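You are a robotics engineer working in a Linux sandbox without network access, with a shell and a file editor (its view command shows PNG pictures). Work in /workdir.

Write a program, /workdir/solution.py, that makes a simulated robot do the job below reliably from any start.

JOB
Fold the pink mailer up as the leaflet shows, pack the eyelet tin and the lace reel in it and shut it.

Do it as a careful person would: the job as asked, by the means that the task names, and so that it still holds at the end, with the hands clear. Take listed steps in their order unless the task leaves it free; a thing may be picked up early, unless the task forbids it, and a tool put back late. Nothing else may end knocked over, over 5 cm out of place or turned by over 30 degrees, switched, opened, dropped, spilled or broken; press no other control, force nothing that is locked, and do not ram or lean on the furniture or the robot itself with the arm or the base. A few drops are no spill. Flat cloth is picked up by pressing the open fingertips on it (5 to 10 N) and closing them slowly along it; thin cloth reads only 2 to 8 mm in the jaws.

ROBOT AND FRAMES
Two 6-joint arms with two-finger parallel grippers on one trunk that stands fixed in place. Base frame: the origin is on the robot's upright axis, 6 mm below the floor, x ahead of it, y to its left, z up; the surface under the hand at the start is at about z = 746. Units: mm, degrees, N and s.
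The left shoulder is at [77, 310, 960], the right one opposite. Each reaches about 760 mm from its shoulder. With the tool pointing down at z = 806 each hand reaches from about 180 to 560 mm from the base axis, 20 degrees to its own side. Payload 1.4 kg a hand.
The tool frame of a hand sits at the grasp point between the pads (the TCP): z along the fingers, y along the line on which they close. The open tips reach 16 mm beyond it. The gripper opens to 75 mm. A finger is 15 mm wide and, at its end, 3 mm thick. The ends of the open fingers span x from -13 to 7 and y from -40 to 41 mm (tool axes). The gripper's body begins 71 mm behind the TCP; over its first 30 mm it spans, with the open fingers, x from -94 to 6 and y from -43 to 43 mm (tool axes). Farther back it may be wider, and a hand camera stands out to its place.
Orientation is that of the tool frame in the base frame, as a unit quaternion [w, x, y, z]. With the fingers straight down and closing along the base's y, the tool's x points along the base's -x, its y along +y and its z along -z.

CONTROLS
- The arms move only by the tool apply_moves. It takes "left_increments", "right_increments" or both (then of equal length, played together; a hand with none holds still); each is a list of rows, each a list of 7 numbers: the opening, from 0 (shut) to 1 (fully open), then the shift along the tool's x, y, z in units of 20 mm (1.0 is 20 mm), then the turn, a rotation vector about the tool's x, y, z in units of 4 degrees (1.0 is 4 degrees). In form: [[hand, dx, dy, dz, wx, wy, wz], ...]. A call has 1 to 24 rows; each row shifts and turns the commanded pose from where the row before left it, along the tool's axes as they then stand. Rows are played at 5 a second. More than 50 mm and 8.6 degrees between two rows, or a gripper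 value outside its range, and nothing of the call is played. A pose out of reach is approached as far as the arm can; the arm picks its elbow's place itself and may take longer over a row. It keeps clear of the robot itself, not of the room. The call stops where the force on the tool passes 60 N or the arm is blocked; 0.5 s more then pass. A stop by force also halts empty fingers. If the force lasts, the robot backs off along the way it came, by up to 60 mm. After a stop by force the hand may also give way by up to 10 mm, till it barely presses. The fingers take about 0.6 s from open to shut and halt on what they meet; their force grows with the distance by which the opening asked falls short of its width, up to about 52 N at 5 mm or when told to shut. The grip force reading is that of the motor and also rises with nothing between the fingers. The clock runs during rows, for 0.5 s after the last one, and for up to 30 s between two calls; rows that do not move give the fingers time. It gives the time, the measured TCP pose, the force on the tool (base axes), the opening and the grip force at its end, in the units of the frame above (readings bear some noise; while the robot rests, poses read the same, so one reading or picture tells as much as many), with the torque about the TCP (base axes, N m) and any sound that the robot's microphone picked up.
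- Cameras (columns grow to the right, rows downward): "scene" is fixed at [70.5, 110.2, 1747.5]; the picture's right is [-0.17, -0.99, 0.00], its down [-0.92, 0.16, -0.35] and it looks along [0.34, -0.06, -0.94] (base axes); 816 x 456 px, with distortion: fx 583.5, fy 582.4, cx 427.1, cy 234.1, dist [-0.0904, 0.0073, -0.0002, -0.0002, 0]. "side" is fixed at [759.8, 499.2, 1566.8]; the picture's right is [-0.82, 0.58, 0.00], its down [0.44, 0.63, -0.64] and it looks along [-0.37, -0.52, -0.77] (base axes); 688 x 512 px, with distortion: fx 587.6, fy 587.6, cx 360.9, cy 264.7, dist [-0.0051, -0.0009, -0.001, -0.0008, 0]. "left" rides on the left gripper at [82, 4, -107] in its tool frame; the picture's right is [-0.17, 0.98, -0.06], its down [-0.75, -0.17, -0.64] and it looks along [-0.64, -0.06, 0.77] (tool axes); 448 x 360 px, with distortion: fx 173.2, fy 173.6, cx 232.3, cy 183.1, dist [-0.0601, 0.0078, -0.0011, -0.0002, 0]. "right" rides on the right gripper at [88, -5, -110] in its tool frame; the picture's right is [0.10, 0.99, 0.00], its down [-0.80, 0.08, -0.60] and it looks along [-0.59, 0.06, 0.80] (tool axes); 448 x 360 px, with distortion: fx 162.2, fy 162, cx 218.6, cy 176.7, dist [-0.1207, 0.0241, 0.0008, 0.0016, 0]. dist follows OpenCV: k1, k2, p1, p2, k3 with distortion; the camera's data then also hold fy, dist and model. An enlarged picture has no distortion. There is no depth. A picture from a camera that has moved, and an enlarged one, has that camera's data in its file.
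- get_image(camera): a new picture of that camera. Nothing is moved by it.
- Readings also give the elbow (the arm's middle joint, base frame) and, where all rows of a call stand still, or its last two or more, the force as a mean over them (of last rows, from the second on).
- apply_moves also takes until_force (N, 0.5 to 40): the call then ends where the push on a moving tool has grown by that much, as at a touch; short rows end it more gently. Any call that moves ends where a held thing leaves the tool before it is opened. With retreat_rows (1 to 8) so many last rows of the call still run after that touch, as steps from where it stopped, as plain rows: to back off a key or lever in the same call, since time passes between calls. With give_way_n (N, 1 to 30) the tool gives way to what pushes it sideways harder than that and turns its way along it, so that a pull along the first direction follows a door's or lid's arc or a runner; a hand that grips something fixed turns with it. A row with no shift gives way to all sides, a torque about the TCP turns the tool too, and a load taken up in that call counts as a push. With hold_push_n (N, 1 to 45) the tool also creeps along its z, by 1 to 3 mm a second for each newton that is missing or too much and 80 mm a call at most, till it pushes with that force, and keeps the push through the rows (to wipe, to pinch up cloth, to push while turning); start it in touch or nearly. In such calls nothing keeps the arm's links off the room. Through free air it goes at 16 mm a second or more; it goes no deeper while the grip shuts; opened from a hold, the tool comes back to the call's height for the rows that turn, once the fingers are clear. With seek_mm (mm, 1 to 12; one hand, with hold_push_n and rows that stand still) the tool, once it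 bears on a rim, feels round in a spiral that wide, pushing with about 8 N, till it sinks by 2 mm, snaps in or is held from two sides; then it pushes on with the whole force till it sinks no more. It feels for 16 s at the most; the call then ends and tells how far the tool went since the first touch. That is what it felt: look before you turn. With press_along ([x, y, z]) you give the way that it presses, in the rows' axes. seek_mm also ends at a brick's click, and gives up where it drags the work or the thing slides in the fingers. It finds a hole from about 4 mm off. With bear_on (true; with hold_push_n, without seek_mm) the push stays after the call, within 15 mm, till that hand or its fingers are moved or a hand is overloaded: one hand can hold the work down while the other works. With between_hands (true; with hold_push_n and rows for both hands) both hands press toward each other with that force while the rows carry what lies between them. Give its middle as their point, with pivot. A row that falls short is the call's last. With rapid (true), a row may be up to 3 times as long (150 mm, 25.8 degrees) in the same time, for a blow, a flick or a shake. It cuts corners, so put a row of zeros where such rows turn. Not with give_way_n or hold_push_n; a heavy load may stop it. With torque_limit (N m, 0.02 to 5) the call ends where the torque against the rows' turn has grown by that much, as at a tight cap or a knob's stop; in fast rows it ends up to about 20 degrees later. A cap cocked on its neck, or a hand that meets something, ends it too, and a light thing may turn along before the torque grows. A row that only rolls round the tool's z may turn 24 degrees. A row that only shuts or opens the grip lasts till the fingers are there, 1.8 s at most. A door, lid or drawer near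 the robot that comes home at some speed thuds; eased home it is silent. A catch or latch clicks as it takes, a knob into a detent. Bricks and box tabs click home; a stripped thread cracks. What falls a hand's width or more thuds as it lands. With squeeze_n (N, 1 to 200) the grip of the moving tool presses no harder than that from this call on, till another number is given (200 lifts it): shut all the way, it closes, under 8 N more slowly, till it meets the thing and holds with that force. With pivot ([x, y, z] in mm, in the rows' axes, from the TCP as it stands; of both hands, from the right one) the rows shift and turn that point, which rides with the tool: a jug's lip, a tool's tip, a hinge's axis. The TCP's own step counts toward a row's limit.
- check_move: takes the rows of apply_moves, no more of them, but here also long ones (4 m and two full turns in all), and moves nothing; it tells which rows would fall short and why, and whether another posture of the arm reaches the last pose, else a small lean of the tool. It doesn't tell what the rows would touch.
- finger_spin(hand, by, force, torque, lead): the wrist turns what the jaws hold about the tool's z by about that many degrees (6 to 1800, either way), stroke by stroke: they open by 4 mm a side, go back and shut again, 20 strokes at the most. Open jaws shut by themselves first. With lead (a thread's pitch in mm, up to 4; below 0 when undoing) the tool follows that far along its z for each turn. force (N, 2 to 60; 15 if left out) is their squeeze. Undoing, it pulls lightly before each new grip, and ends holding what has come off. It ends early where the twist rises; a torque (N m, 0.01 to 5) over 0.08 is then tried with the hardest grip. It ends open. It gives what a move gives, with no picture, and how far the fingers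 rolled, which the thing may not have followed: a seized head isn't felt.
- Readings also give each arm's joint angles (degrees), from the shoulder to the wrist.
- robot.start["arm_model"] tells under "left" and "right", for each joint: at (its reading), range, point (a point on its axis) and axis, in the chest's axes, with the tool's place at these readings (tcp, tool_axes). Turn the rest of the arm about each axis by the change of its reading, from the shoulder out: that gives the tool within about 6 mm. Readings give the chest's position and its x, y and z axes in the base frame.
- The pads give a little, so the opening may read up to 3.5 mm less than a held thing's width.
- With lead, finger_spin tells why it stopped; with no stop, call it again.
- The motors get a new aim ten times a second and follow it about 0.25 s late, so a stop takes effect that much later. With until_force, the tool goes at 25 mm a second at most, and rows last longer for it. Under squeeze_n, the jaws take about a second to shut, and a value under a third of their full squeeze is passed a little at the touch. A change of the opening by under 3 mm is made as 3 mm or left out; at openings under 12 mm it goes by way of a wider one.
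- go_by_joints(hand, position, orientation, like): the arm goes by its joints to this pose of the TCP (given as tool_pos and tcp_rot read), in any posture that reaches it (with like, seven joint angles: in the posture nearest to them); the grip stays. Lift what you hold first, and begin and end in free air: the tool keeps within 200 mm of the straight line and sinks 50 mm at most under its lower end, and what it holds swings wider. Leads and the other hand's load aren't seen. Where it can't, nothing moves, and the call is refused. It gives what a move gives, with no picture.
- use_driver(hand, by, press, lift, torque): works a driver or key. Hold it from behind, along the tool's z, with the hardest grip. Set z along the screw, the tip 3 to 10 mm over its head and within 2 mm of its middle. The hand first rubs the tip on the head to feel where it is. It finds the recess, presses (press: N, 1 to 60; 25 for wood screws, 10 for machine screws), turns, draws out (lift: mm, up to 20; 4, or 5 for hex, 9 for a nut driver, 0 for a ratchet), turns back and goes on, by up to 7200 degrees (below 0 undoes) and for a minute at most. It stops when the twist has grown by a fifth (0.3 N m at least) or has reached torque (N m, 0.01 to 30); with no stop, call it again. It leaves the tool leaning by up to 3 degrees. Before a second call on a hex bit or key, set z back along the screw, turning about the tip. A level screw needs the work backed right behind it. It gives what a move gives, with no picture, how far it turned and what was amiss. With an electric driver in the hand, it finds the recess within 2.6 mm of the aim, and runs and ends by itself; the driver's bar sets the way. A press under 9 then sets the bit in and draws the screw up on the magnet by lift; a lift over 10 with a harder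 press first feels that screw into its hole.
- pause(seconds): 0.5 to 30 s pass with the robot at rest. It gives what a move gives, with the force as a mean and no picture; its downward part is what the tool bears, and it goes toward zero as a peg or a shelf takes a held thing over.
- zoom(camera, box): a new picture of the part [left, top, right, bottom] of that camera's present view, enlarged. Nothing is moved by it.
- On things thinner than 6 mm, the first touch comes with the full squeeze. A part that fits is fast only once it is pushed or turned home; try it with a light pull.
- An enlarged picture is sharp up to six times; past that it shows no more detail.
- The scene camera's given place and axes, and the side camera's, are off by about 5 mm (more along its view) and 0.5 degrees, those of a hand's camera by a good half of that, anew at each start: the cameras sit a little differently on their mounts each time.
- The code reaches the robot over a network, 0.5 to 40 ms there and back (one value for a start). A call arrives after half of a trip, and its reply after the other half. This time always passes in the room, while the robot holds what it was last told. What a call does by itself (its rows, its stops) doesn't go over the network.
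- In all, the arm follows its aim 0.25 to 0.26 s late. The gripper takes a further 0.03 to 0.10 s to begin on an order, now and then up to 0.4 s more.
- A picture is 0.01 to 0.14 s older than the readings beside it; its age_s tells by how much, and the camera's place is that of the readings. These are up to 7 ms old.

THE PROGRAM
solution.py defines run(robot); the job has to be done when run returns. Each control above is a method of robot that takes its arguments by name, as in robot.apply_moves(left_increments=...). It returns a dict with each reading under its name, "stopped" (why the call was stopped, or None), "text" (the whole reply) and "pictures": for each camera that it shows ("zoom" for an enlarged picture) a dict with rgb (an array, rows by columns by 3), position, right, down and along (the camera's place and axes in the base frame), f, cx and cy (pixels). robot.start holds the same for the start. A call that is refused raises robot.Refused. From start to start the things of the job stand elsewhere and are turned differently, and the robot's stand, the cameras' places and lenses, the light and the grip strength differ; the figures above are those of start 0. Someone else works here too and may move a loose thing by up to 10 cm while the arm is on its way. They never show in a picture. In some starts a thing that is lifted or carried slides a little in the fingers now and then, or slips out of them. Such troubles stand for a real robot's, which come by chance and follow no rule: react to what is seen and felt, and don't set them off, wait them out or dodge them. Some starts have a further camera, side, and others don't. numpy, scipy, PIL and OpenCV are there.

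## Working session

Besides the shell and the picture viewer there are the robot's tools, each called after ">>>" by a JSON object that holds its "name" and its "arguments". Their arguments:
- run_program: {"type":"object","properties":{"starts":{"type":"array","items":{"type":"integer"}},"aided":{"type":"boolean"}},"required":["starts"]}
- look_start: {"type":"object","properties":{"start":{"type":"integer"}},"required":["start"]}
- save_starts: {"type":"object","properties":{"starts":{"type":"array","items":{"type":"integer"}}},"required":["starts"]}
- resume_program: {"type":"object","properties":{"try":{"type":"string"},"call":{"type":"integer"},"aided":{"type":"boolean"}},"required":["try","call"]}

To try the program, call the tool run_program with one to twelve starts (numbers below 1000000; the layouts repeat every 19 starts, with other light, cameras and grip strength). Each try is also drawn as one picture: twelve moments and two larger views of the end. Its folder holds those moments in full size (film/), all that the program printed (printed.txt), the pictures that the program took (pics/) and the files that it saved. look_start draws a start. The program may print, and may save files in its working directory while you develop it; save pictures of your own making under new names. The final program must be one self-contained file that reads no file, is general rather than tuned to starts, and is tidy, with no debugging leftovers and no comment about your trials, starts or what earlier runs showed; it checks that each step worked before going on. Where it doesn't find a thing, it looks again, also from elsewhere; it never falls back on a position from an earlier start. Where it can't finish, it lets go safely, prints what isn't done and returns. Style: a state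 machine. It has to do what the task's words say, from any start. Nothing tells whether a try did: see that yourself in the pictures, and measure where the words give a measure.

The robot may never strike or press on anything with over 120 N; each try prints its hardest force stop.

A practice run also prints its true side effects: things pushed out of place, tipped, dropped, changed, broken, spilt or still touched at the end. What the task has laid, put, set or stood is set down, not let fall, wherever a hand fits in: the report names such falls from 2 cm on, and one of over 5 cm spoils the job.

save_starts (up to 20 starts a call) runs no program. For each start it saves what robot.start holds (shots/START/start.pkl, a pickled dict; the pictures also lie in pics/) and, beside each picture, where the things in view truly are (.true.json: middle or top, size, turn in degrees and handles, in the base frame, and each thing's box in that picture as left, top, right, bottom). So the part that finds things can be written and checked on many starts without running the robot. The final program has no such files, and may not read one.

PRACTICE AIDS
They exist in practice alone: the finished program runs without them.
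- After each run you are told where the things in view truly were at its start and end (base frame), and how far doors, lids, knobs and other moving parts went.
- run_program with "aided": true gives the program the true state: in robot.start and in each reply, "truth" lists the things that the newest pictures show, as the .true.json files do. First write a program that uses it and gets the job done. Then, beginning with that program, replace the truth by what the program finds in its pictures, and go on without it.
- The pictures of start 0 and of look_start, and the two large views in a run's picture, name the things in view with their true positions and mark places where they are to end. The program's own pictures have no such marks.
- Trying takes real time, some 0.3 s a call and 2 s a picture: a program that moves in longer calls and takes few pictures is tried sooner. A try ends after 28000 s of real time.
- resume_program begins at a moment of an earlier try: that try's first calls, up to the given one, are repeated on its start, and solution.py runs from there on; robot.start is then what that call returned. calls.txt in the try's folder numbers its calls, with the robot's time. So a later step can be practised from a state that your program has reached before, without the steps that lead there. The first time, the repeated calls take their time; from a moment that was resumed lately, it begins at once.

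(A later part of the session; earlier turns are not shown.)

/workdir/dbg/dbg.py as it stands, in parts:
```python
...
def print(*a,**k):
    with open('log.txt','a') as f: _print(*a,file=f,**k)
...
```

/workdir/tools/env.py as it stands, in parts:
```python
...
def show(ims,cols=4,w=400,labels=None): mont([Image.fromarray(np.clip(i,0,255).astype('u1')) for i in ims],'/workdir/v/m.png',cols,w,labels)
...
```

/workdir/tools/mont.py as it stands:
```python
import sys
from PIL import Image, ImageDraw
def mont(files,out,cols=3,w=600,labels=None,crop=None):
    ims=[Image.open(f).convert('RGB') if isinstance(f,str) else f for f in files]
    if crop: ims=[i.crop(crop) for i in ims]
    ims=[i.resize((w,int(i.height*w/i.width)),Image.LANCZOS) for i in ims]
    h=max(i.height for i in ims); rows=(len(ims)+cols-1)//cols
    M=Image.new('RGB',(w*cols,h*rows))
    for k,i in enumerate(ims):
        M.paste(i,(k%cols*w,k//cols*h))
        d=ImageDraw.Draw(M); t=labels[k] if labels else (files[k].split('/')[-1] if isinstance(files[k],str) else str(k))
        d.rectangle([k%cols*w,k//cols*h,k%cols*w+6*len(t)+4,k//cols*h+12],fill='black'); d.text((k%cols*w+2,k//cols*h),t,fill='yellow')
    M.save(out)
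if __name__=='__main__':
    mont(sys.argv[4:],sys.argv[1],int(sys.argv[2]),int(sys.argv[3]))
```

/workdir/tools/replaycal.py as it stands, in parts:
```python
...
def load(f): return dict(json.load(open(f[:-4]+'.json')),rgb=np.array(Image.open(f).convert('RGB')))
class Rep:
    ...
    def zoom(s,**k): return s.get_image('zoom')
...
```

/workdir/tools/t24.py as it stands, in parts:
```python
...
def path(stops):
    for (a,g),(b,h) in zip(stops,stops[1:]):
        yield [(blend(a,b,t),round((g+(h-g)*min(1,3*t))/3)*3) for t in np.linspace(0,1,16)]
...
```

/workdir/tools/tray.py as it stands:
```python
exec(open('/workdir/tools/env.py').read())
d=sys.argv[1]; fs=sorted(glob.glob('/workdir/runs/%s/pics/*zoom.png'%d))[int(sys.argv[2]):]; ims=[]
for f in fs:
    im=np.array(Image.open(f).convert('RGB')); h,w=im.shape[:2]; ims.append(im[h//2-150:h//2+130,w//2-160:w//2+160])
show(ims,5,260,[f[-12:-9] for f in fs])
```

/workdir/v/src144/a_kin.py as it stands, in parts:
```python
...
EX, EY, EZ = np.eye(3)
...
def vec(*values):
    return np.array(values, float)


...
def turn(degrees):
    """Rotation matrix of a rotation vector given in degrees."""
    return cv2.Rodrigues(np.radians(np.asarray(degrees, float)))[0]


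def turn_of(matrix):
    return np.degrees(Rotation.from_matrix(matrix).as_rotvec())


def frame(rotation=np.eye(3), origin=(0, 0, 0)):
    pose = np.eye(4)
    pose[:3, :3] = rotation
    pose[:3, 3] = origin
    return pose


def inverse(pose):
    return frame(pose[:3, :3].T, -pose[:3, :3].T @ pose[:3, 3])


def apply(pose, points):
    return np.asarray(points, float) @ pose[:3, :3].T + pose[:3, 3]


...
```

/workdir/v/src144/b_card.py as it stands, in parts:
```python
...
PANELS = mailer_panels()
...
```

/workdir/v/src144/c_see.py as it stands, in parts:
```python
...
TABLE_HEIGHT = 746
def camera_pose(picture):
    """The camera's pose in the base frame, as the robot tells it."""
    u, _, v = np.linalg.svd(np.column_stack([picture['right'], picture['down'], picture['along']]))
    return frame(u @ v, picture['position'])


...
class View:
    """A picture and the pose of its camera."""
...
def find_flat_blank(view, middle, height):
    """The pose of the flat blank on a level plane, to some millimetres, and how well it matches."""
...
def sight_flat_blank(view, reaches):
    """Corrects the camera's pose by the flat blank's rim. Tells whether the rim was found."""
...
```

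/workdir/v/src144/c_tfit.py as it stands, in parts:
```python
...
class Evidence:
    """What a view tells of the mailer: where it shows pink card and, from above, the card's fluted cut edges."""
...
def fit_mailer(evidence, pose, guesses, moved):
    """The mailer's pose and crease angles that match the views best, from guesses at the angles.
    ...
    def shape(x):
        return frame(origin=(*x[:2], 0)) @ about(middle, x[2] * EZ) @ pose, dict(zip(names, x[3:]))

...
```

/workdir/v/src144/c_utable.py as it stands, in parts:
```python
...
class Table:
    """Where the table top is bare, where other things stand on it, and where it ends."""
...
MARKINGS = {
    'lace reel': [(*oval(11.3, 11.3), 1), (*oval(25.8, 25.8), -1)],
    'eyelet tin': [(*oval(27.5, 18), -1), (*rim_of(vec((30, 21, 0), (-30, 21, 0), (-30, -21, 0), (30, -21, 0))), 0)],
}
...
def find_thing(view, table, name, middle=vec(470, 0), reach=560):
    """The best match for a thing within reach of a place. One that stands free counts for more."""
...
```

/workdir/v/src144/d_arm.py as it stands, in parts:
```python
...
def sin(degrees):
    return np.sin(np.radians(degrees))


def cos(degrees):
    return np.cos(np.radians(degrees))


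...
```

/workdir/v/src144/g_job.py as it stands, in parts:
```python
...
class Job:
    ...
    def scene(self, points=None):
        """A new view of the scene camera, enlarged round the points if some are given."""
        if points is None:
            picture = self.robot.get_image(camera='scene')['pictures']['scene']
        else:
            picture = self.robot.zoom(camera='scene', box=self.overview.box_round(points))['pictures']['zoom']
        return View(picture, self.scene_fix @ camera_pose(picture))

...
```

```bash
cd /workdir && python3 tools/tray.py 144_start269 -10; cat tools/env.py; cat tools/packs.py; cat dbg/dbg.py; sed -n 300,345p runs/144_start269/calls.txt | cut -c1-110
```

```text
import glob,pickle,json,sys,time
for _f in sorted(glob.glob('/workdir/src/*.py')): exec(compile(open(_f).read(),_f,'exec'))
sys.path.insert(0,'/workdir/tools')
from mont import mont
from PIL import Image
np.set_printoptions(precision=1,suppress=True,linewidth=200)
def shot(k):
    s=pickle.load(open(f'/workdir/shots/{k}/start.pkl','rb')); th={}
    for f in glob.glob(f'/workdir/shots/{k}/pics/*.true.json'): th.update({t['name']:t for t in json.load(open(f))['things']})
    return s,th
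def show(ims,cols=4,w=400,labels=None): mont([Image.fromarray(np.clip(i,0,255).astype('u1')) for i in ims],'/workdir/v/m.png',cols,w,labels)
import hand as H, itertools
class _A:
    def __init__(s,h): s.hand=h; s.sign=SIGN[h]
LA,RA=_A('left'),_A('right')
def P(p,R,pt=(0,0,16)): return frame(R,vec(*p)-R@vec(*pt))
def pair(l,r,at=(392,0,0)):
    M=frame(turn(at[2]*EZ),(at[0],at[1],742)); (ql,ml),(qr,mr)=joints_for('left',M@l),joints_for('right',M@r); bl,br=arm_balls('left',ql),arm_balls('right',qr)
    return dict(arms=round(arm_gap(bl,br)),room=(round(ml),round(mr)),chest=round(min(chest_gap(bl),chest_gap(br))))
import pickle,glob,sys,re,numpy as np
for d in sys.argv[1:]:
    out=[]
    marks=re.findall(r'MARK (\d+) (.*) t=',open(d+'/log.txt').read())
    for (n0,name),(n,_) in zip(marks,marks[1:]):
        if name.startswith('pack') or name.startswith('crease'):
            T=pickle.load(open(f'{d}/mark_{int(n):03d}.pkl','rb'))['R']['T']; m=T['pink mailer']; a=np.radians(m['yaw']+90)
            s=name.split()[-1]+':'
            for k in ('eyelet tin','lace reel'):
                v=np.array(T[k]['centre'])-m['centre']; x,y=v[0]*np.cos(a)+v[1]*np.sin(a),-v[0]*np.sin(a)+v[1]*np.cos(a)
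                if abs(y)<70 and abs(x)<50: s+=' %s(%.0f,%.0f,%.0f%s)'%(k.split()[1][0],x,y,v[2],' %.0f'%((T[k]['yaw']-m['yaw'])%180-90) if 'tin' in k else '')
            out.append(s)
    print(d[5:],*out, [T[k]['size'] for k in ('eyelet tin','lace reel')] if out else '')


# ======== debugging wrapper ========
import pickle, time, traceback, sys
np.set_printoptions(precision=1,suppress=True,linewidth=200)
_print=print
def print(*a,**k):
    with open('log.txt','a') as f: _print(*a,file=f,**k)
TRUE={'pink mailer '+k.replace('wing','lid wing').replace('outer','outer wall').replace('inner','inner wall').replace('top','wall top').replace('flap','tuck flap')+(' wall' if k in('front','back') else ''):k for k in PANELS}
def short(a,lim=1.5): return ' '.join(('%s=%.1f' if k in CFG.get('exact',()) else '%s=%.0f')%(''.join(w[0] for w in k.split()) if ' ' in k else k,a[k]) for k in PANELS if k in a and abs(a[k])>lim)
class Count:
    def __init__(s,robot): s.robot=robot; s.start=robot.start; s.n=0; s.Refused=robot.Refused; s.T={}; s.new={}; s.t=0; s.W=None; s.note(robot.start); s.trace=(); s.side=None
    def note(s,r):
        s.t=r.get('t',s.t)
        for t in r.get('truth',[]):
            if 'now' in t or 'now' not in s.T.get(t['name'],{}): s.T[t['name']]=s.new[t['name']]=t
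        ex=[l for l in r.get('text','').split('\n') if l and not l.startswith(('stops so far','t:','left_','right_','chest')) and 'joints allow' not in l]
        if ex and s.n and 'pictures' not in r or ex and not r.get('pictures'): print('  TEXT',s.n,[e[:150] for e in ex])
    def __getattr__(s,k):
        f=getattr(s.robot,k)
        def g(**kw): s.n+=1; r=f(**kw); s.note(r); return r
        return g
    def angles(s,new=False): return {k:t['now'] for n,t in (s.new if new else s.T).items() if (k:=TRUE.get(n)) and 'now' in t}
    def pose(s,name='pink mailer'):
        m=s.T[name]; return (np.eye(4) if s.W is None else s.W)@frame(turn(EZ*(m['yaw']+90*(name=='pink mailer'))),m['centre'])
def side_zoom(job,half=150,p=(20,0,50)):
    R=job.robot; box=apply(job.mailer,vec(*p)+half*np.array([(1,0,0),(-1,0,0),(0,1,0),(0,-1,0),(0,0,1),(0,0,-1)]))
    if R.side is None: job.scene(box)
    else: R.zoom(camera='side',box=R.side.box_round(box))
def peek(job,cams=('left','right'),tag=''):
    R=job.robot
    if cams: R.new={}
    for c in cams:
        if c=='side': side_zoom(job,*CFG.get('zoom',()))
        else: R.get_image(camera=c)
    if 'pink mailer' in R.T:
        d=inverse(job.mailer)@R.pose(); print('     ==',tag,R.n,d[:3,3].round(),'%.0f'%turn_of(d[:3,:3])[2],R.T['pink mailer']['tilt'] or '',short(R.angles(True)))
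_play=Body.play
def play(s,**o):
    f=traceback.extract_stack()[-2]; k=CFG.get('fine',{}).get(f.name)
    while k and max(len(a.queue) for a in s.arms.values())>k:
        keep={h:(a.queue[k:],a.goal,a.force) for h,a in s.arms.items()}
        for a in s.arms.values(): a.queue=a.queue[:k]
        _play(s,**o); o={}; print('  fine',*['%s %s w%.0f'%(h[0],a.place().round(),a.width) for h,a in s.arms.items()],end=''); peek(JOB,['side'])
        for h,a in s.arms.items(): a.queue=keep[h][0]
    mv=[a for a in s.arms.values() if a.queue]; _play(s,**o)
    if s.robot.trace and mv:
        f=traceback.extract_stack()[-2]
        if f.name=='look': return
        fm=lambda v,k='%.0f':','.join(k%x for x in v)
        print(f.name[:8],*['%s %s off %s F %s w%.0f |'%(a.hand[0],fm(a.place()+a.lag()),fm(-a.lag()),fm(a.force@a.work[:3,:3],'%.1f'),a.width) for a in mv],end='')
        peek(JOB,[mv[0].hand if c=='own' else OTHER[mv[0].hand] if c=='other' else c for c in s.robot.trace])
Body.play=play
_vinit=View.__init__
VIEWS=[]
def vinit(s,picture,pose): _vinit(s,picture,pose); s.picture=picture; VIEWS.append(s); del VIEWS[:-3]
View.__init__=vinit
def pack_view(v): return dict(v.picture,rgb=cv2.imencode('.png',v.picture['rgb'])[1],pose=v.pose)
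def slim(v): return v and dict(v.picture,rgb=v.picture['rgb'].shape,pose=v.pose)
def fat(d): return d and View(dict(d,rgb=np.zeros(d['rgb'],'u1')),d['pose'])
_see=Job.see_mailer
def see(job,moved,*arms):
    R=job.robot; R.new={}
    if R.T or CFG.get('sides'): side_zoom(job,130)
    VIEWS.clear(); pose,ang,match,above=_see(job,moved,*arms); views=VIEWS[:]; aided='pink mailer' in R.T
    pickle.dump(dict(views=[pack_view(v) for v in views],moved=moved,angles=dict(job.angles),seen=job.seen,mailer=job.mailer,true=R.angles(True) if aided else ang,pose=R.pose() if aided else pose,T=R.T,W=R.W,things={k:t and tuple(t) for k,t in job.things.items()}),open('look_%03d.pkl'%R.n,'wb'))
    txt='  see %d (%.0f,%.0f,%.0f) %s'%(R.n,*pose[:2,3],turn_of(pose[:3,:3])[2],short({k:a for k,a in ang.items() if k in moved or abs(a-job.angles[k])>6},-1))
    if aided:
        d=inverse(pose)@R.pose(); bad={k:a for k,a in R.angles(True).items() if abs(a-ang[k])>6 and k.split()[-1] not in('top','inner')}
        if bad: txt+=' TRUE '+short(bad,-1)
        if np.hypot(*d[:2,3])>2.6 or abs(d[1,0])>.03 or R.T['pink mailer']['tilt']: txt+=' POSE %s %.0f tilt %s'%(d[:3,3].round(),turn_of(d[:3,:3])[2],R.T['pink mailer']['tilt'])
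    print(txt+' MATCH %.2f'%match*int(match<.8 and len(arms)>1)); return pose,ang,match,above
Job.see_mailer=see
_find=find_thing
def tell(R,name,t): print('  thing',R.n,name[-4:],*(['%.2f'%t.match,t.place[:2].round(),'%.0f'%t.yaw,*(['err',e.round()] if name in R.T and np.hypot(*(e:=(t.place-R.pose(name)[:3,3])[:2]))>3 else [])] if t else ['LOST']))
def find_thing(view,table,name,*near):
    t=_find(view,table,name,*near)
    if near and near[1]<100: tell(JOB.robot,name,t)
    return t
_look=Job.look
def look(job,*a):
    _look(job,*a); R=job.robot; old=R.__dict__.get('things',{})
    for name,t in job.things.items():
        if name not in old or bool(t)!=bool(old[name]) or t and np.linalg.norm(t.place-old[name].place)>5: tell(R,name,t)
    R.things=dict(job.things)
Job.look=look
_choose=choose
def choose(options,cost,margin):
    t=time.process_time(); o,m=_choose(options,cost,margin); f=traceback.extract_stack()[-2].name
    if f=='way_to' or any(g.name=='preparations' for g in traceback.extract_stack()) and f!='best_spot': return o,m
    print('  choose',f,'(%.0f,%.0f,%.0f)'%(*o[:2,3],turn_of(o[:3,:3])[2]) if f=='best_spot' else '%s h%.0f l%.0f w%.0f a%.0f'%o[:5] if isinstance(o,Grasp) else '%s h%.0f l%.0f w%.0f a%.0f'%o[0][:5]+' to %s %.0f'%(o[1][:2],o[3]) if f=='set_aside' else getattr(o,'hand',o),'m=%.0f %.0fs'%(m,time.process_time()-t)); return o,m
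def mark(job,name):
    R=job.robot; T=job.table
    d=dict(job={k:v for k,v in job.__dict__.items() if k not in('robot','body','left','right','overview','table','things')},things={k:t and tuple(t) for k,t in job.things.items()},table=T and (T.height,*(cv2.imencode('.png',m.astype('u1'))[1] for m in (T.clutter,T.from_edge<0))),overview=slim(job.overview),side=slim(R.side),arms={h:a.__dict__ for h,a in job.body.arms.items()},R=dict(n=R.n,T=R.T,W=R.W),name=name)
    pickle.dump(d,open('mark_%03d.pkl'%R.n,'wb')); print('MARK',R.n,name,'t=%.0f'%R.t)
def restore(d,R):
    job=Job.__new__(Job); job.clicked={h for h in HANDS if d['job']['angles'][h+' outer']>80}; job.tries=Counter(); job.failures=0; job.held=None; job.missed_at=np.zeros(3); job.match=1; job.seen=dict(d['job']['angles']); job.__dict__.update(d['job']); job.robot=R; R.__dict__.update(d['R']); job.overview=fat(d['overview']); R.side=fat(d['side'])
    job.things={k:t and Thing(*t) for k,t in d['things'].items()}; T=job.table=Table.__new__(Table); T.height=d['table'][0]; T.clutter,off=(cv2.imdecode(m,0) for m in d['table'][1:]); T.from_clutter,T.from_edge=distance_from(T.clutter),distance_from(off)
    b=job.body=Body.__new__(Body); b.robot=R; b.news=''; b.arms={h:Arm.__new__(Arm) for h in HANDS}
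    for h in HANDS: b.arms[h].__dict__.update(d['arms'][h])
    job.left,job.right=b.left,b.right=b.arms.values(); return job
class Stop(BaseException): pass
def hit(name,keys): return any(k in name for k in keys)
_perform=perform
def perform(job,name,*a):
    R=job.robot; mark(job,name)
    if hit(name,CFG.get('stop',())): raise Stop
    R.trace=CFG.get('cams',('own',)) if hit(name,CFG.get('trace',())) else ()
    _perform(job,name,*a)
    if hit(name,CFG.get('once',())): mark(job,'end'); raise Stop
_let_go=let_go
def let_go(job):
    print('TROUBLE',job.left.width,job.right.width,[(f.name,f.line[:70]) for f in traceback.extract_tb(sys.exc_info()[2])[1:] if f.name not in('to','add','by','play','<lambda>')]); _let_go(job)
_set=Job.set_mailer
def set_mailer(job,pose):
    R=job.robot; first=job.mailer is None; _set(job,pose)
    if first and 'pink mailer' in R.T: R.W=None; R.W=job.mailer@inverse(R.pose()); print('W',R.W[:3,3],pose[:3,3],'%.0f'%turn_of(pose[:3,:3])[2])
Job.set_mailer=set_mailer
def run(robot):
    global JOB
    R=Count(robot)
    if RESUME:
        job=restore(min(map(pickle.loads,RESUME),key=lambda d:sum(abs(d['arms'][h]['read']-reading(robot.start,h)).sum() for h in HANDS)),R)
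    else:
        job=Job(R); p=robot.start['pictures'].get('side'); R.side=p and View(p,camera_pose(p))
    if RESUME and CFG.get('fresh',1): job.tries=Counter()
    JOB=job; job.angles.update(CFG.get('angles',{}))
    try: work(job); mark(job,'end'); _print('left:',states_left(job)[:1],short(R.angles()))
    except Stop: pass
_fit=fit_arm
def fit_arm(*a):
    m=_fit(*a); print('fit',a[0].hand,m[1],m[0][0][0]); return m
300 697.6 s apply_moves
301 699.8 s apply_moves
302 705.2 s apply_moves
303 709.7 s apply_moves
304 709.8 s zoom
305 709.8 s get_image
306 709.9 s get_image
307 718.9 s apply_moves
308 719.8 s apply_moves
309 720.5 s apply_moves
310 721.7 s apply_moves
311 723.9 s apply_moves
312 729.2 s apply_moves
313 730.0 s apply_moves
314 730.0 s zoom
315 730.0 s get_image
316 730.1 s get_image
317 734.6 s apply_moves
318 737.2 s apply_moves
319 737.2 s get_image
320 738.2 s apply_moves
321 743.5 s apply_moves
322 747.9 s apply_moves
323 750.8 s apply_moves
324 752.2 s apply_moves
325 757.4 s apply_moves
326 759.4 s apply_moves
327 759.4 s zoom
328 759.5 s get_image
329 759.5 s get_image
330 763.8 s apply_moves
331 766.6 s apply_moves
332 766.6 s get_image
333 767.6 s apply_moves
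334 772.5 s apply_moves
335 775.6 s apply_moves
336 778.8 s apply_moves
337 780.2 s apply_moves
338 785.5 s apply_moves
339 786.5 s apply_moves
340 786.5 s zoom
341 786.6 s get_image
342 786.6 s get_image
343 793.0 s apply_moves
344 797.7 s apply_moves
345 798.7 s apply_moves
```

View /workdir/v/m.png

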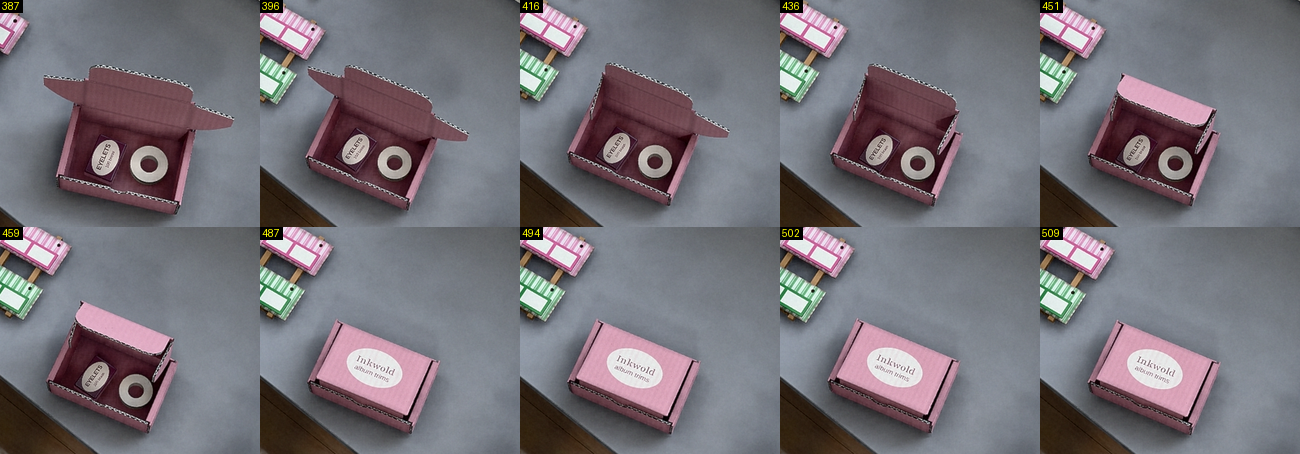

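```bash
cd /workdir && cat > tools/intray.py <<'E'
exec(open('/workdir/tools/env.py').read())
import re,os
def unpack(d): return View(dict(d,rgb=cv2.imdecode(d['rgb'],1)),d['pose'])
for d in sys.argv[1:]:
    out=[]
    marks=re.findall(r'MARK (\d+) (.*) t=',open(d+'/log.txt').read())
    for (n0,name),(n,nxt) in zip(marks,marks[1:]):
        if not (name.startswith('pack the lace') or name.startswith('crease')) or not os.path.exists(f'{d}/look_{int(n):03d}.pkl'): continue
        M=pickle.load(open(f'{d}/mark_{int(n):03d}.pkl','rb')); L=pickle.load(open(f'{d}/look_{int(n):03d}.pkl','rb'))
        if len(M['job']['packed'])<2: continue
        T=M['R']['T']; m=T['pink mailer']; a=np.radians(m['yaw']+90); pose=M['job']['mailer']
        Tb=Table.__new__(Table); Tb.height=M['table'][0]; Tb.clutter=cv2.imdecode(M['table'][1],0)
        view=unpack(L['views'][0]); s=name.split()[0][:2]+':'
        for k in ('eyelet tin','lace reel'):
            v=np.array(T[k]['centre'])-m['centre']; x,y=v[0]*np.cos(a)+v[1]*np.sin(a),-v[0]*np.sin(a)+v[1]*np.cos(a)
            t=find_thing(view,Tb,k,apply(pose,(0,M['job']['packed'][k],0)),70); p=apply(inverse(pose),t.place)
            s+=' %s(%.0f,%.0f) %.2f e(%.0f,%.0f)'%(k.split()[1][0],x,y,t.match,p[0]-x,p[1]-y)
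            if 'reel' in k: s+=' r%.1f/%.1f'%(25.8*t.scale,T[k]['size'][0]/2)
        out.append(s)
    print(d[5:],*out)
E
python3 tools/intray.py runs/141_start* runs/127_start* runs/145_start*
```

```text
141_start252 pa: t(4,29) 0.79 e(-1,0) r(6,-28) 0.96 e(-1,-0) r25.3/24.5 cr: t(-3,30) 0.83 e(-2,0) r(-3,-25) 0.96 e(-1,-1) r25.3/24.5
141_start253 pa: t(-2,-26) 0.64 e(-2,-0) r(8,25) 0.80 e(-4,0) r26.3/27.0 cr: t(-2,-26) 0.29 e(-4,4) r(7,25) 0.24 e(-19,8) r25.1/27.0
141_start254 pa: t(4,30) 0.79 e(-1,-1) r(2,-27) 0.95 e(2,0) r25.9/25.0 cr: t(9,29) 0.84 e(-0,0) r(6,-28) 0.95 e(0,-0) r25.6/25.0
141_start255 pa: t(4,27) 0.78 e(-1,2) r(-1,-30) 0.96 e(1,1) r25.6/25.0 cr: t(-2,26) 0.75 e(-1,3) r(-4,-31) 0.96 e(-1,1) r25.5/25.0
141_start256 pa: t(4,-30) 0.78 e(-1,1) r(3,28) 0.96 e(-1,0) r26.4/26.0 cr: t(2,-31) 0.79 e(-2,2) r(2,27) 0.96 e(-1,1) r26.5/26.0
141_start257 pa: t(2,31) 0.79 e(1,3) r(0,-26) 0.96 e(1,2) r27.0/26.5 cr: t(3,32) 0.77 e(1,-1) r(1,-25) 0.93 e(0,-0) r27.6/26.5
141_start258 pa: t(-0,-30) 0.77 e(1,-1) r(4,27) 0.96 e(-1,-1) r25.1/25.0 cr: t(-1,-29) 0.77 e(2,-2) r(3,27) 0.96 e(0,-1) r25.1/25.0
141_start259 pa: t(2,32) 0.80 e(0,1) r(4,-28) 0.95 e(0,0) r27.4/26.5 cr: t(-8,32) 0.83 e(-1,1) r(-1,-26) 0.95 e(-0,1) r27.5/26.5
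141_start260 pa: t(6,-32) 0.82 e(-2,-1) r(1,29) 0.96 e(-1,-1) r27.0/26.5 cr: t(1,-32) 0.78 e(-1,-0) r(0,29) 0.96 e(-1,0) r26.7/26.5
141_start261 pa: t(3,-31) 0.80 e(0,3) r(2,25) 0.96 e(1,1) r25.0/24.5 cr: t(3,-30) 0.81 e(-2,-0) r(2,25) 0.96 e(-0,1) r25.1/24.5
141_start262 pa: t(7,30) 0.80 e(-1,-1) r(9,-27) 0.96 e(1,-1) r24.5/24.0 cr: t(2,28) 0.78 e(-0,1) r(5,-29) 0.95 e(-1,0) r24.6/24.0
141_start263 pa: t(8,30) 0.79 e(-1,1) r(1,-25) 0.96 e(-2,0) r27.9/27.5 cr: t(5,30) 0.41 e(-8,13) r(-2,-26) 0.81 e(-3,0) r27.0/27.5
127_start191 pa: t(8,34) 0.77 e(-0,2) r(-0,-24) 0.96 e(1,1) r28.2/27.5 cr: t(6,34) 0.76 e(-2,2) r(-3,-25) 0.96 e(-0,1) r28.4/27.5
127_start193 pa: t(6,31) 0.81 e(1,2) r(4,-27) 0.96 e(0,0) r25.0/24.5 cr: t(-2,31) 0.79 e(2,0) r(-0,-28) 0.96 e(0,1) r24.7/24.5
127_start194 pa: t(0,30) 0.79 e(-1,-2) r(1,-27) 0.96 e(-2,-3) r26.9/26.0 cr: t(-1,29) 0.64 e(-3,3) r(-1,-28) 0.96 e(-2,0) r26.9/26.0
127_start195
127_start196 pa: t(5,-31) 0.79 e(0,1) r(8,24) 0.96 e(0,1) r28.1/27.0 cr: t(6,-32) 0.75 e(-0,1) r(9,22) 0.90 e(-1,-0) r26.8/27.0
127_start197 pa: t(3,29) 0.82 e(0,-1) r(0,-28) 0.95 e(1,-1) r25.5/25.0 cr: t(2,29) 0.83 e(0,-2) r(-0,-28) 0.96 e(1,-2) r25.5/25.0
127_start199 pa: t(1,-28) 0.82 e(-0,0) r(1,29) 0.96 e(1,1) r26.1/26.0 cr: t(-5,-30) 0.71 e(-1,1) r(4,30) 0.96 e(2,1) r26.5/26.0
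127_start200 pa: t(2,24) 0.78 e(2,-1) r(5,-27) 0.92 e(3,-5) r25.3/26.5 cr: t(4,24) 0.77 e(2,-1) r(7,-29) 0.93 e(4,-5) r25.5/26.5
127_start201 pa: t(0,-27) 0.81 e(-1,2) r(3,30) 0.96 e(1,1) r25.4/25.0 cr: t(0,-27) 0.77 e(1,0) r(3,30) 0.96 e(1,0) r25.4/25.0
127_start202 pa: t(3,34) 0.78 e(2,-0) r(2,-25) 0.96 e(1,-1) r27.3/26.5 cr: t(10,28) 0.78 e(-0,0) r(-13,-27) 0.96 e(2,0) r27.4/26.5
127_start203 pa: t(3,-32) 0.82 e(-2,1) r(1,27) 0.95 e(-0,1) r27.1/26.5 cr: t(2,-32) 0.83 e(-2,1) r(0,27) 0.96 e(-0,0) r27.3/26.5
127_start205 pa: t(3,26) 0.85 e(-2,1) r(3,-31) 0.96 e(-3,1) r24.5/24.0 cr: t(-2,26) 0.75 e(-1,1) r(0,-31) 0.89 e(-2,0) r23.7/24.0
145_start260 pa: t(6,-32) 0.83 e(-0,-1) r(0,29) 0.96 e(0,-1) r27.0/26.5 cr: t(4,-31) 0.82 e(2,-1) r(-1,29) 0.96 e(1,-0) r27.3/26.5
145_start269 pa: t(0,-26) 0.81 e(0,0) r(3,29) 0.96 e(1,-0) r24.8/24.5 cr: t(-2,-29) 0.82 e(1,1) r(2,27) 0.96 e(2,-0) r25.1/24.5
```

```bash
cd /workdir && cat src/c_tfit.py; cat runs/144_start269/pics/387_zoom.json; cat runs/144_start269/printed.txt; sed -n 346,400p runs/144_start269/calls.txt | awk '{printf "%s:%s:%s ",$1,$2,substr($4,1,3)}'
```

```text
# ---------------------------------------------------------------- seeing how the mailer is folded

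CUT_POINTS, CUT_NORMALS, CUT_PANELS = blank_rim(1.2)
SLAB_CORNERS = np.vstack(SLABS)
SLAB_PANELS = np.repeat(range(len(SLABS)), [len(slab) for slab in SLABS])
SLAB_ENDS = np.cumsum([len(slab) for slab in SLABS])[:-1]
CREASE_RANGE = {'base': (-2, 90), 'back': (-3, 93), 'lid': (-12, 95), 'outer': (-3, 92), 'top': (-5, 99)}
CREASE_RANGES = np.array([CREASE_RANGE.get(name.split()[-1], (-16, 150)) for name in PANELS])


def placed_panels(pose, angles):
    poses = panel_poses(angles)
    return pose @ np.array([poses[name] for name in PANELS])


def on_panels(poses, points):
    return np.einsum('nij,nj->ni', poses[:, :3, :3], points) + poses[:, :3, 3]


def hidden(points, eye, poses):
    """Which points have a panel between them and the eye."""
    eyes = np.einsum('pi,pij->pj', eye - poses[:, :3, 3], poses[:, :3, :3])[:, None]
    rays = (points - eye) @ poses[:, :3, :3]
    share = -eyes[..., 2] / (rays[..., 2] + 1e-9)
    panels = sample(BLANK_PANELS, np.round(BLANK_PLAN.cells(eyes + share[..., None] * rays)))
    return ((panels == np.arange(1, len(poses) + 1)[:, None]) & (share > 0) & (share < 0.996)).any(0)


class Evidence:
    """What a view tells of the mailer: where it shows pink card and, from above, the card's fluted cut edges."""

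    def __init__(self, view, middle, from_above):
        self.view, self.edges = view, None
        around = Plan(middle[:2] - 260, middle[:2] + 260, 8).pixels(view, middle[2])
        around, (red, green, blue) = around[view.holds(around)], cv2.split(view.rgb)
        grey_red, grey_blue = (np.minimum(green * np.percentile(sample((band + 1) / (green + 1), around), share), 255)
                               for band, share in ((red, 30), (blue, 60)))
        redness = np.log((red + 20) / (grey_red + 20)) + 0.42 * np.log(np.maximum(262 - 1.025 * grey_red, 7) / (262 - red))
        brownness = np.log((grey_blue + 20) / (blue + 20))
        pinkness, light = redness - 4 * np.maximum(brownness - 0.025, 0) - 0.17, green / np.median(sample(green, around))
        shadow_tint = np.clip(pinkness, 0, 0.45 * np.maximum(0.7 - light, 0))
        telling = np.clip(4 * light - 1.2, 0.1, 1) * ~binary_fill_holes(pinkness > 0)
        self.card = np.clip((pinkness - shadow_tint) / 0.08, -telling, 1)
        self.worth = (1 if from_above else 0.4) * (np.linalg.norm(view.pose[:3, 3] - middle) / view.focal[0]) ** 2
        if from_above:
            self.edges = np.clip(np.sqrt(abs(cv2.cornerMinEigenVal(np.log(green + 25), 5))) / 0.1 - 0.25, -1, 1)

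    def discount(self, table, arms):
        """Lets pink on the table's clutter count for nothing, and all that the robot's body and arms hide."""
        view, (others, body, hiding) = self.view, np.zeros((3, *self.card.shape), 'f4')
        pixels = view.pixels(np.insert(TABLE_PLAN.xy[table.from_clutter < -4], 2, table.height, 1))
        others[tuple(pixels[view.holds(pixels), ::-1].astype(int).T)] = 1
        edge = TABLE_PLAN.xy[table.from_edge > 0][:, 0].min()
        before_table = np.insert(vec((edge, 600), (edge, -600), (0, -600), (0, 600)), 2, table.height, 1)
        cv2.fillConvexPoly(body, view.pixels(before_table).astype('i4'), 1)
        for arm in arms:
            for middle, radius in zip(*arm.balls(arm.joints()[0])):
                size = radius * view.focal[0] / np.linalg.norm(middle - view.pose[:3, 3])
                cv2.circle(hiding, view.pixels(middle).astype(int).tolist(), int(size), 1, -1)
        self.card = np.clip(self.card, body - 1, 1 - cv2.dilate(others, disc(2))) * (1 - hiding)
        self.edges *= 1 - hiding

    def outline(self, poses):
        mask = np.zeros(self.card.shape, 'u1')
        pixels = np.clip(self.view.pixels(on_panels(poses[SLAB_PANELS], SLAB_CORNERS)), -2e3, 2e3)
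        for corners in np.split(np.round(16 * pixels).astype('i4'), SLAB_ENDS):
            cv2.fillConvexPoly(mask, cv2.convexHull(corners), 1, shift=4)
        return mask

    def fill(self, poses):
        """How surely there is card all over the outline of these panels, from -1 to 1."""
        return cv2.mean(self.card, self.outline(poses) * (self.card != 0))[0]

    def score(self, poses):
        """How well the view bears these poses of the panels out, in square millimetres of card."""
        mask = self.outline(poses)
        score = self.worth * cv2.mean(self.card, mask)[0] * cv2.countNonZero(mask)
        if self.edges is not None:
            eye, points = self.view.pose[:3, 3], on_panels(poses[CUT_PANELS], CUT_POINTS)
            facing = ((on_panels(poses[CUT_PANELS], CUT_POINTS + CUT_NORMALS) - points) * unit(eye - points)).sum(1)
            points, facing = points[facing > 0], facing[facing > 0]
            pixels = self.view.pixels(points)
            seen = self.view.holds(pixels) & ~hidden(points, eye, poses)
            pixels, facing = pixels[seen], facing[seen]
            crowd = np.maximum(1 - cdist(pixels, pixels) / 6, 0).sum(1)
            score += 50 * sample(self.edges, pixels) @ (facing / crowd) if seen.any() else 0
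        return score


def climb(score, start, spread, rounds):
    """Seeks the highest score near a start: tries points round it, and draws their spread after the best ones."""
    chance, best = np.random.default_rng(0), (score(start), start)
    mean, shape = start, np.diag(spread ** 2)
    for _ in range(rounds):
        steps = chance.multivariate_normal(0 * start, shape, 10)
        tried = sorted(((score(x), x) for x in mean + np.vstack([steps, -steps])), key=lambda pair: -pair[0])
        steps = np.array([x for _, x in tried[:5]]) - mean
        mean, shape = mean + steps.mean(0), 0.72 * shape + 0.04 * steps.T @ steps
        best = max(best, tried[0], key=lambda pair: pair[0])
    return best[1]


def fit_mailer(evidence, pose, guesses, moved):
    """The mailer's pose and crease angles that match the views best, from guesses at the angles.

    The moved creases may be at any angle.
    """
    names = list(PANELS)
    priors = np.array([[0, 0, 0, *map(guess.get, names)] for guess in guesses])
    middle = on_panels(placed_panels(pose, guesses[0])[SLAB_PANELS], SLAB_CORNERS).mean(0)
    cost = vec(0, 0, 0, *(0.3 if name in moved else 6 for name in names))
    base, back, *free = [3 + names.index(name) for name in ('base', 'back', *moved)]

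    def shape(x):
        return frame(origin=(*x[:2], 0)) @ about(middle, x[2] * EZ) @ pose, dict(zip(names, x[3:]))

    def score(x):
        poses = placed_panels(*shape(x))
        overbent = abs(x[3:] - np.clip(x[3:], *CREASE_RANGES.T)).sum() + max(x[base] - x[back] - 3, 0)
        return sum(view.score(poses) for view in evidence) - cost @ np.minimum(abs(x - priors).min(0), 40) - 500 * overbent

    def scan(x, axes, *ranges):
        steps = [np.eye(len(x))[axes].T @ step for step in itertools.product(*ranges)]
        return max([x] + [x + step for step in steps], key=score)

    def refine(x, axes, spread, rounds):
        basis = np.eye(len(x))[axes]
        spreads = spread * np.r_[1, 1, 0.7, [1.5] * (len(axes) - 3)]
        return x + climb(lambda step: score(x + step @ basis), 0 * spreads, spreads, rounds) @ basis

    def locate(prior, yaw, tipped):
        x = np.r_[0, 0, yaw, tipped, prior[4:]]
        for step in (64, 32, 32, 16, 16, 8, 4):
            x = scan(x, [0, 1, 2], (-step, 0, step), (-step, 0, step), (-step / 2, 0, step / 2))
        return x

    starts = [(priors[0], yaw, 0) for yaw in (-60, 60)]
    for prior in np.unique(priors, axis=0):
        starts += [(prior, 0, share * prior[back]) for share in ((0, 0.5, 1) if 10 < prior[back] < 70 else (0,))]
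    x = max(itertools.starmap(locate, starts), key=score)
    for spread in (4, 2):
        for axis in free:
            x = scan(x, [axis], np.arange(-12, 150, 4) - x[axis])
        for pair in itertools.combinations(free, 2) if spread > 2 else ():
            x = scan(x, list(pair), *(np.arange(0, 121, 12) - x[axis] for axis in pair))
        x = scan(x, [base], vec(0, x[back] * (x[back] < 70)) - x[base])
        x = refine(x, sorted({0, 1, 2, back, *free, *[base] * int(x[base] > 5)}), spread, 12)
        for axis in range(4, len(x)):
            x = scan(x, [axis], spread * vec(-7, -5, -3, -2, -1, 1, 2, 3, 5, 7))
    return shape(refine(x, [0, 1, 2] + free, 0.7, 6))
{"position": [33.7, -170.9, 2178.0], "right": [0.4078, -0.9131, 0.0], "down": [-0.8668, -0.3872, -0.3143], "along": [0.287, 0.1282, -0.9493], "f": 1378.0, "cx": 334.3, "cy": 193.9, "age_s": 0.026}Not done: make the lid stay down
346:802.4:app 347:807.3:app 348:807.3:zoo 349:807.4:get 350:807.4:get 351:814.7:app 352:819.5:app 353:823.8:app 354:825.6:app 355:826.7:app 356:827.7:app 357:828.5:app 358:829.5:app 359:830.9:app 360:832.0:app 361:833.0:app 362:835.5:app 363:842.0:pau 364:847.4:app 365:848.2:app 366:852.9:app 367:853.0:zoo 368:853.0:get 369:853.0:get 370:860.7:app 371:865.5:app 372:869.9:app 373:871.6:app 374:872.8:app 375:873.8:app 376:874.6:app 377:875.5:app 378:876.9:app 379:878.2:app 380:879.0:app 381:881.5:app 382:888.1:pau 383:893.5:app 384:894.3:app 385:899.0:app 386:899.1:zoo 387:899.1:get 388:899.2:get 389:906.3:app 390:907.2:app 391:908.0:app 392:909.1:app 393:910.7:app 394:915.6:app 395:920.4:app 396:924.0:app 397:930.5:pau 398:934.3:app 399:938.6:app 400:938.7:zoo 
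```

```bash
cd /workdir && python3 - <<'E'
exec(open('/workdir/tools/env.py').read())
fs=sorted(glob.glob('/workdir/runs/144_start269/pics/*zoom.png')); fs=[f for f in fs if 300<int(f[-12:-9])<400]; ims=[]
for f in fs:
    im=np.array(Image.open(f).convert('RGB')); h,w=im.shape[:2]; ims.append(im[h//2-200:h//2+200,w//2-300:w//2+300])
show(ims,4,400,[f[-12:-9] for f in fs])
E
```

```text
(no output)
```

View /workdir/v/m.png

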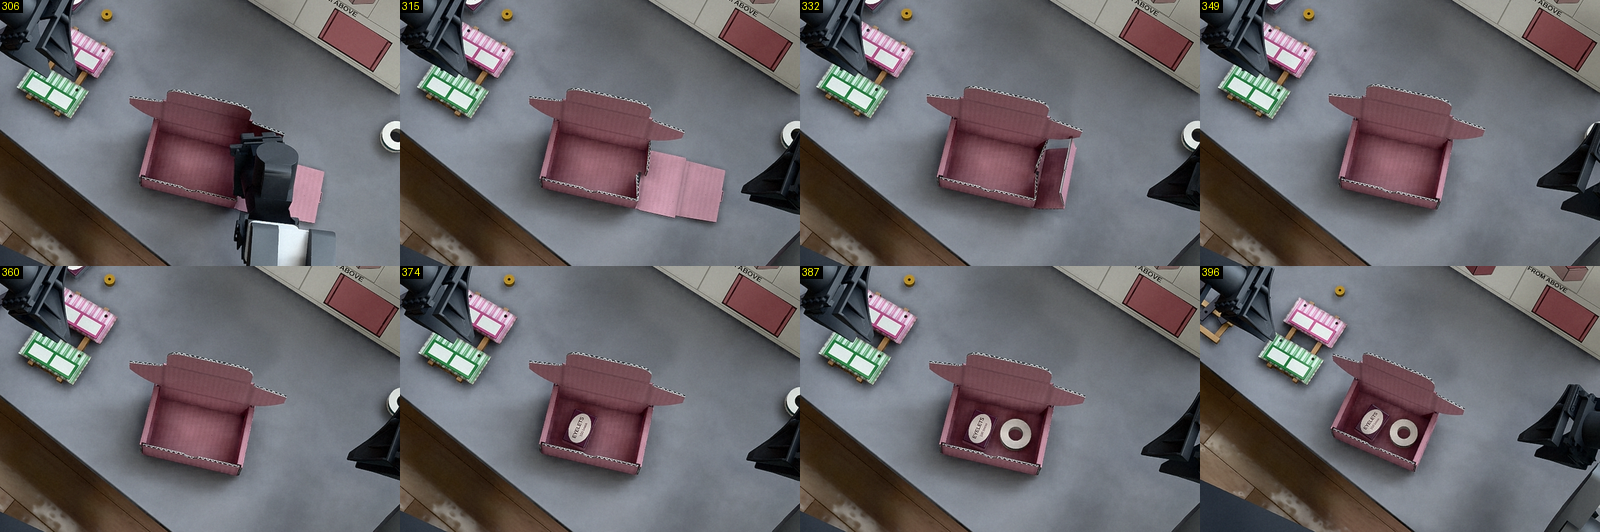

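```bash
cd /workdir && cat > tools/intray2.py <<'E'
exec(open('/workdir/tools/env.py').read())
def pic(f): d=json.load(open(f[:-3]+'json')); d['rgb']=np.array(Image.open(f).convert('RGB')); return d
d=sys.argv[1]; P_='/workdir/runs/%s/pics/'%d
p=pic(sorted(glob.glob(P_+'*scene.png'))[1]); ov=View(p,camera_pose(p))
rough,_=find_flat_blank(ov,vec(400,0),TABLE_HEIGHT)
zs=sorted(glob.glob(P_+'*zoom.png')); p=pic(zs[0]); v=View(p,camera_pose(p)); told,v.pose=v.pose,inverse(rough)@v.pose; sight_flat_blank(v,(16,8,5,3,2)); seen=told@inverse(v.pose)
blank=frame(turn(turn_of(seen[:3,:3])*EZ),seen[:3,3]); fix=blank@inverse(seen); ov.pose=fix@ov.pose; tb=Table(ov,blank); tb.clutter[:]=0
ang={k:90. for k in PANELS}; ang.update({'base':0,'lid':0,'flap':0,'left wing':0,'right wing':0,'back':86})
pose=frame(origin=(390,-30,blank[2,3]))
for f in zs[int(sys.argv[2]):int(sys.argv[3])]:
    p=pic(f); v=View(p,fix@camera_pose(p)); ev=[Evidence(v,pose[:3,3],True)]
    pose,ang=fit_mailer(ev,pose,[ang],['flap','left wing','right wing','lid'])
    s=''
    for k in MARKINGS:
        t=find_thing(v,tb,k,pose[:3,3],95); s+=' %s %.2f %s'%(k[-4:],t.match,apply(inverse(pose),t.place)[:2])
    print(f[-12:-9],pose[:2,3],'%.0f'%turn_of(pose[:3,:3])[2],[round(ang[k]) for k in ('back','lid','flap','left wing','right wing')],s)
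E
python3 tools/intray2.py 144_start269 -11 -4
```

```text
374 [407.3 -82.2] 11 [87, 4, 1, 2, 1]  reel 0.40 [-22.9  57.8]  tin 0.79 [ 0.2 26.5]
387 [407. -82.] 11 [87, 4, 0, 2, 3]  reel 0.96 [  4.6 -31.4]  tin 0.81 [ 0.4 27.3]
396 [384.5 -28.4] 0 [88, 4, 0, 0, 2]  reel 0.96 [  3.6 -34.5]  tin 0.80 [-0.1 24.6]
416 [385.1 -26.3] 0 [88, 4, 1, 112, 1]  reel 0.96 [ -0.4 -36.1]  tin 0.80 [-4.2 23.4]
436 [388.1 -29.7] 1 [88, 3, 4, 112, 94]  reel 0.96 [ -3.2 -35.4]  tin 0.79 [-6.2 23.4]
451 [388.6 -28.9] 2 [92, -3, 52, 112, 94]  reel 0.96 [ -3.1 -35.1]  tin 0.80 [-6.5 23.4]
459 [370.2 -26.5] 0 [90, 1, 49, 112, 98]  reel 0.96 [ -2.6 -39.2]  tin 0.82 [-7.9 22.1]
```

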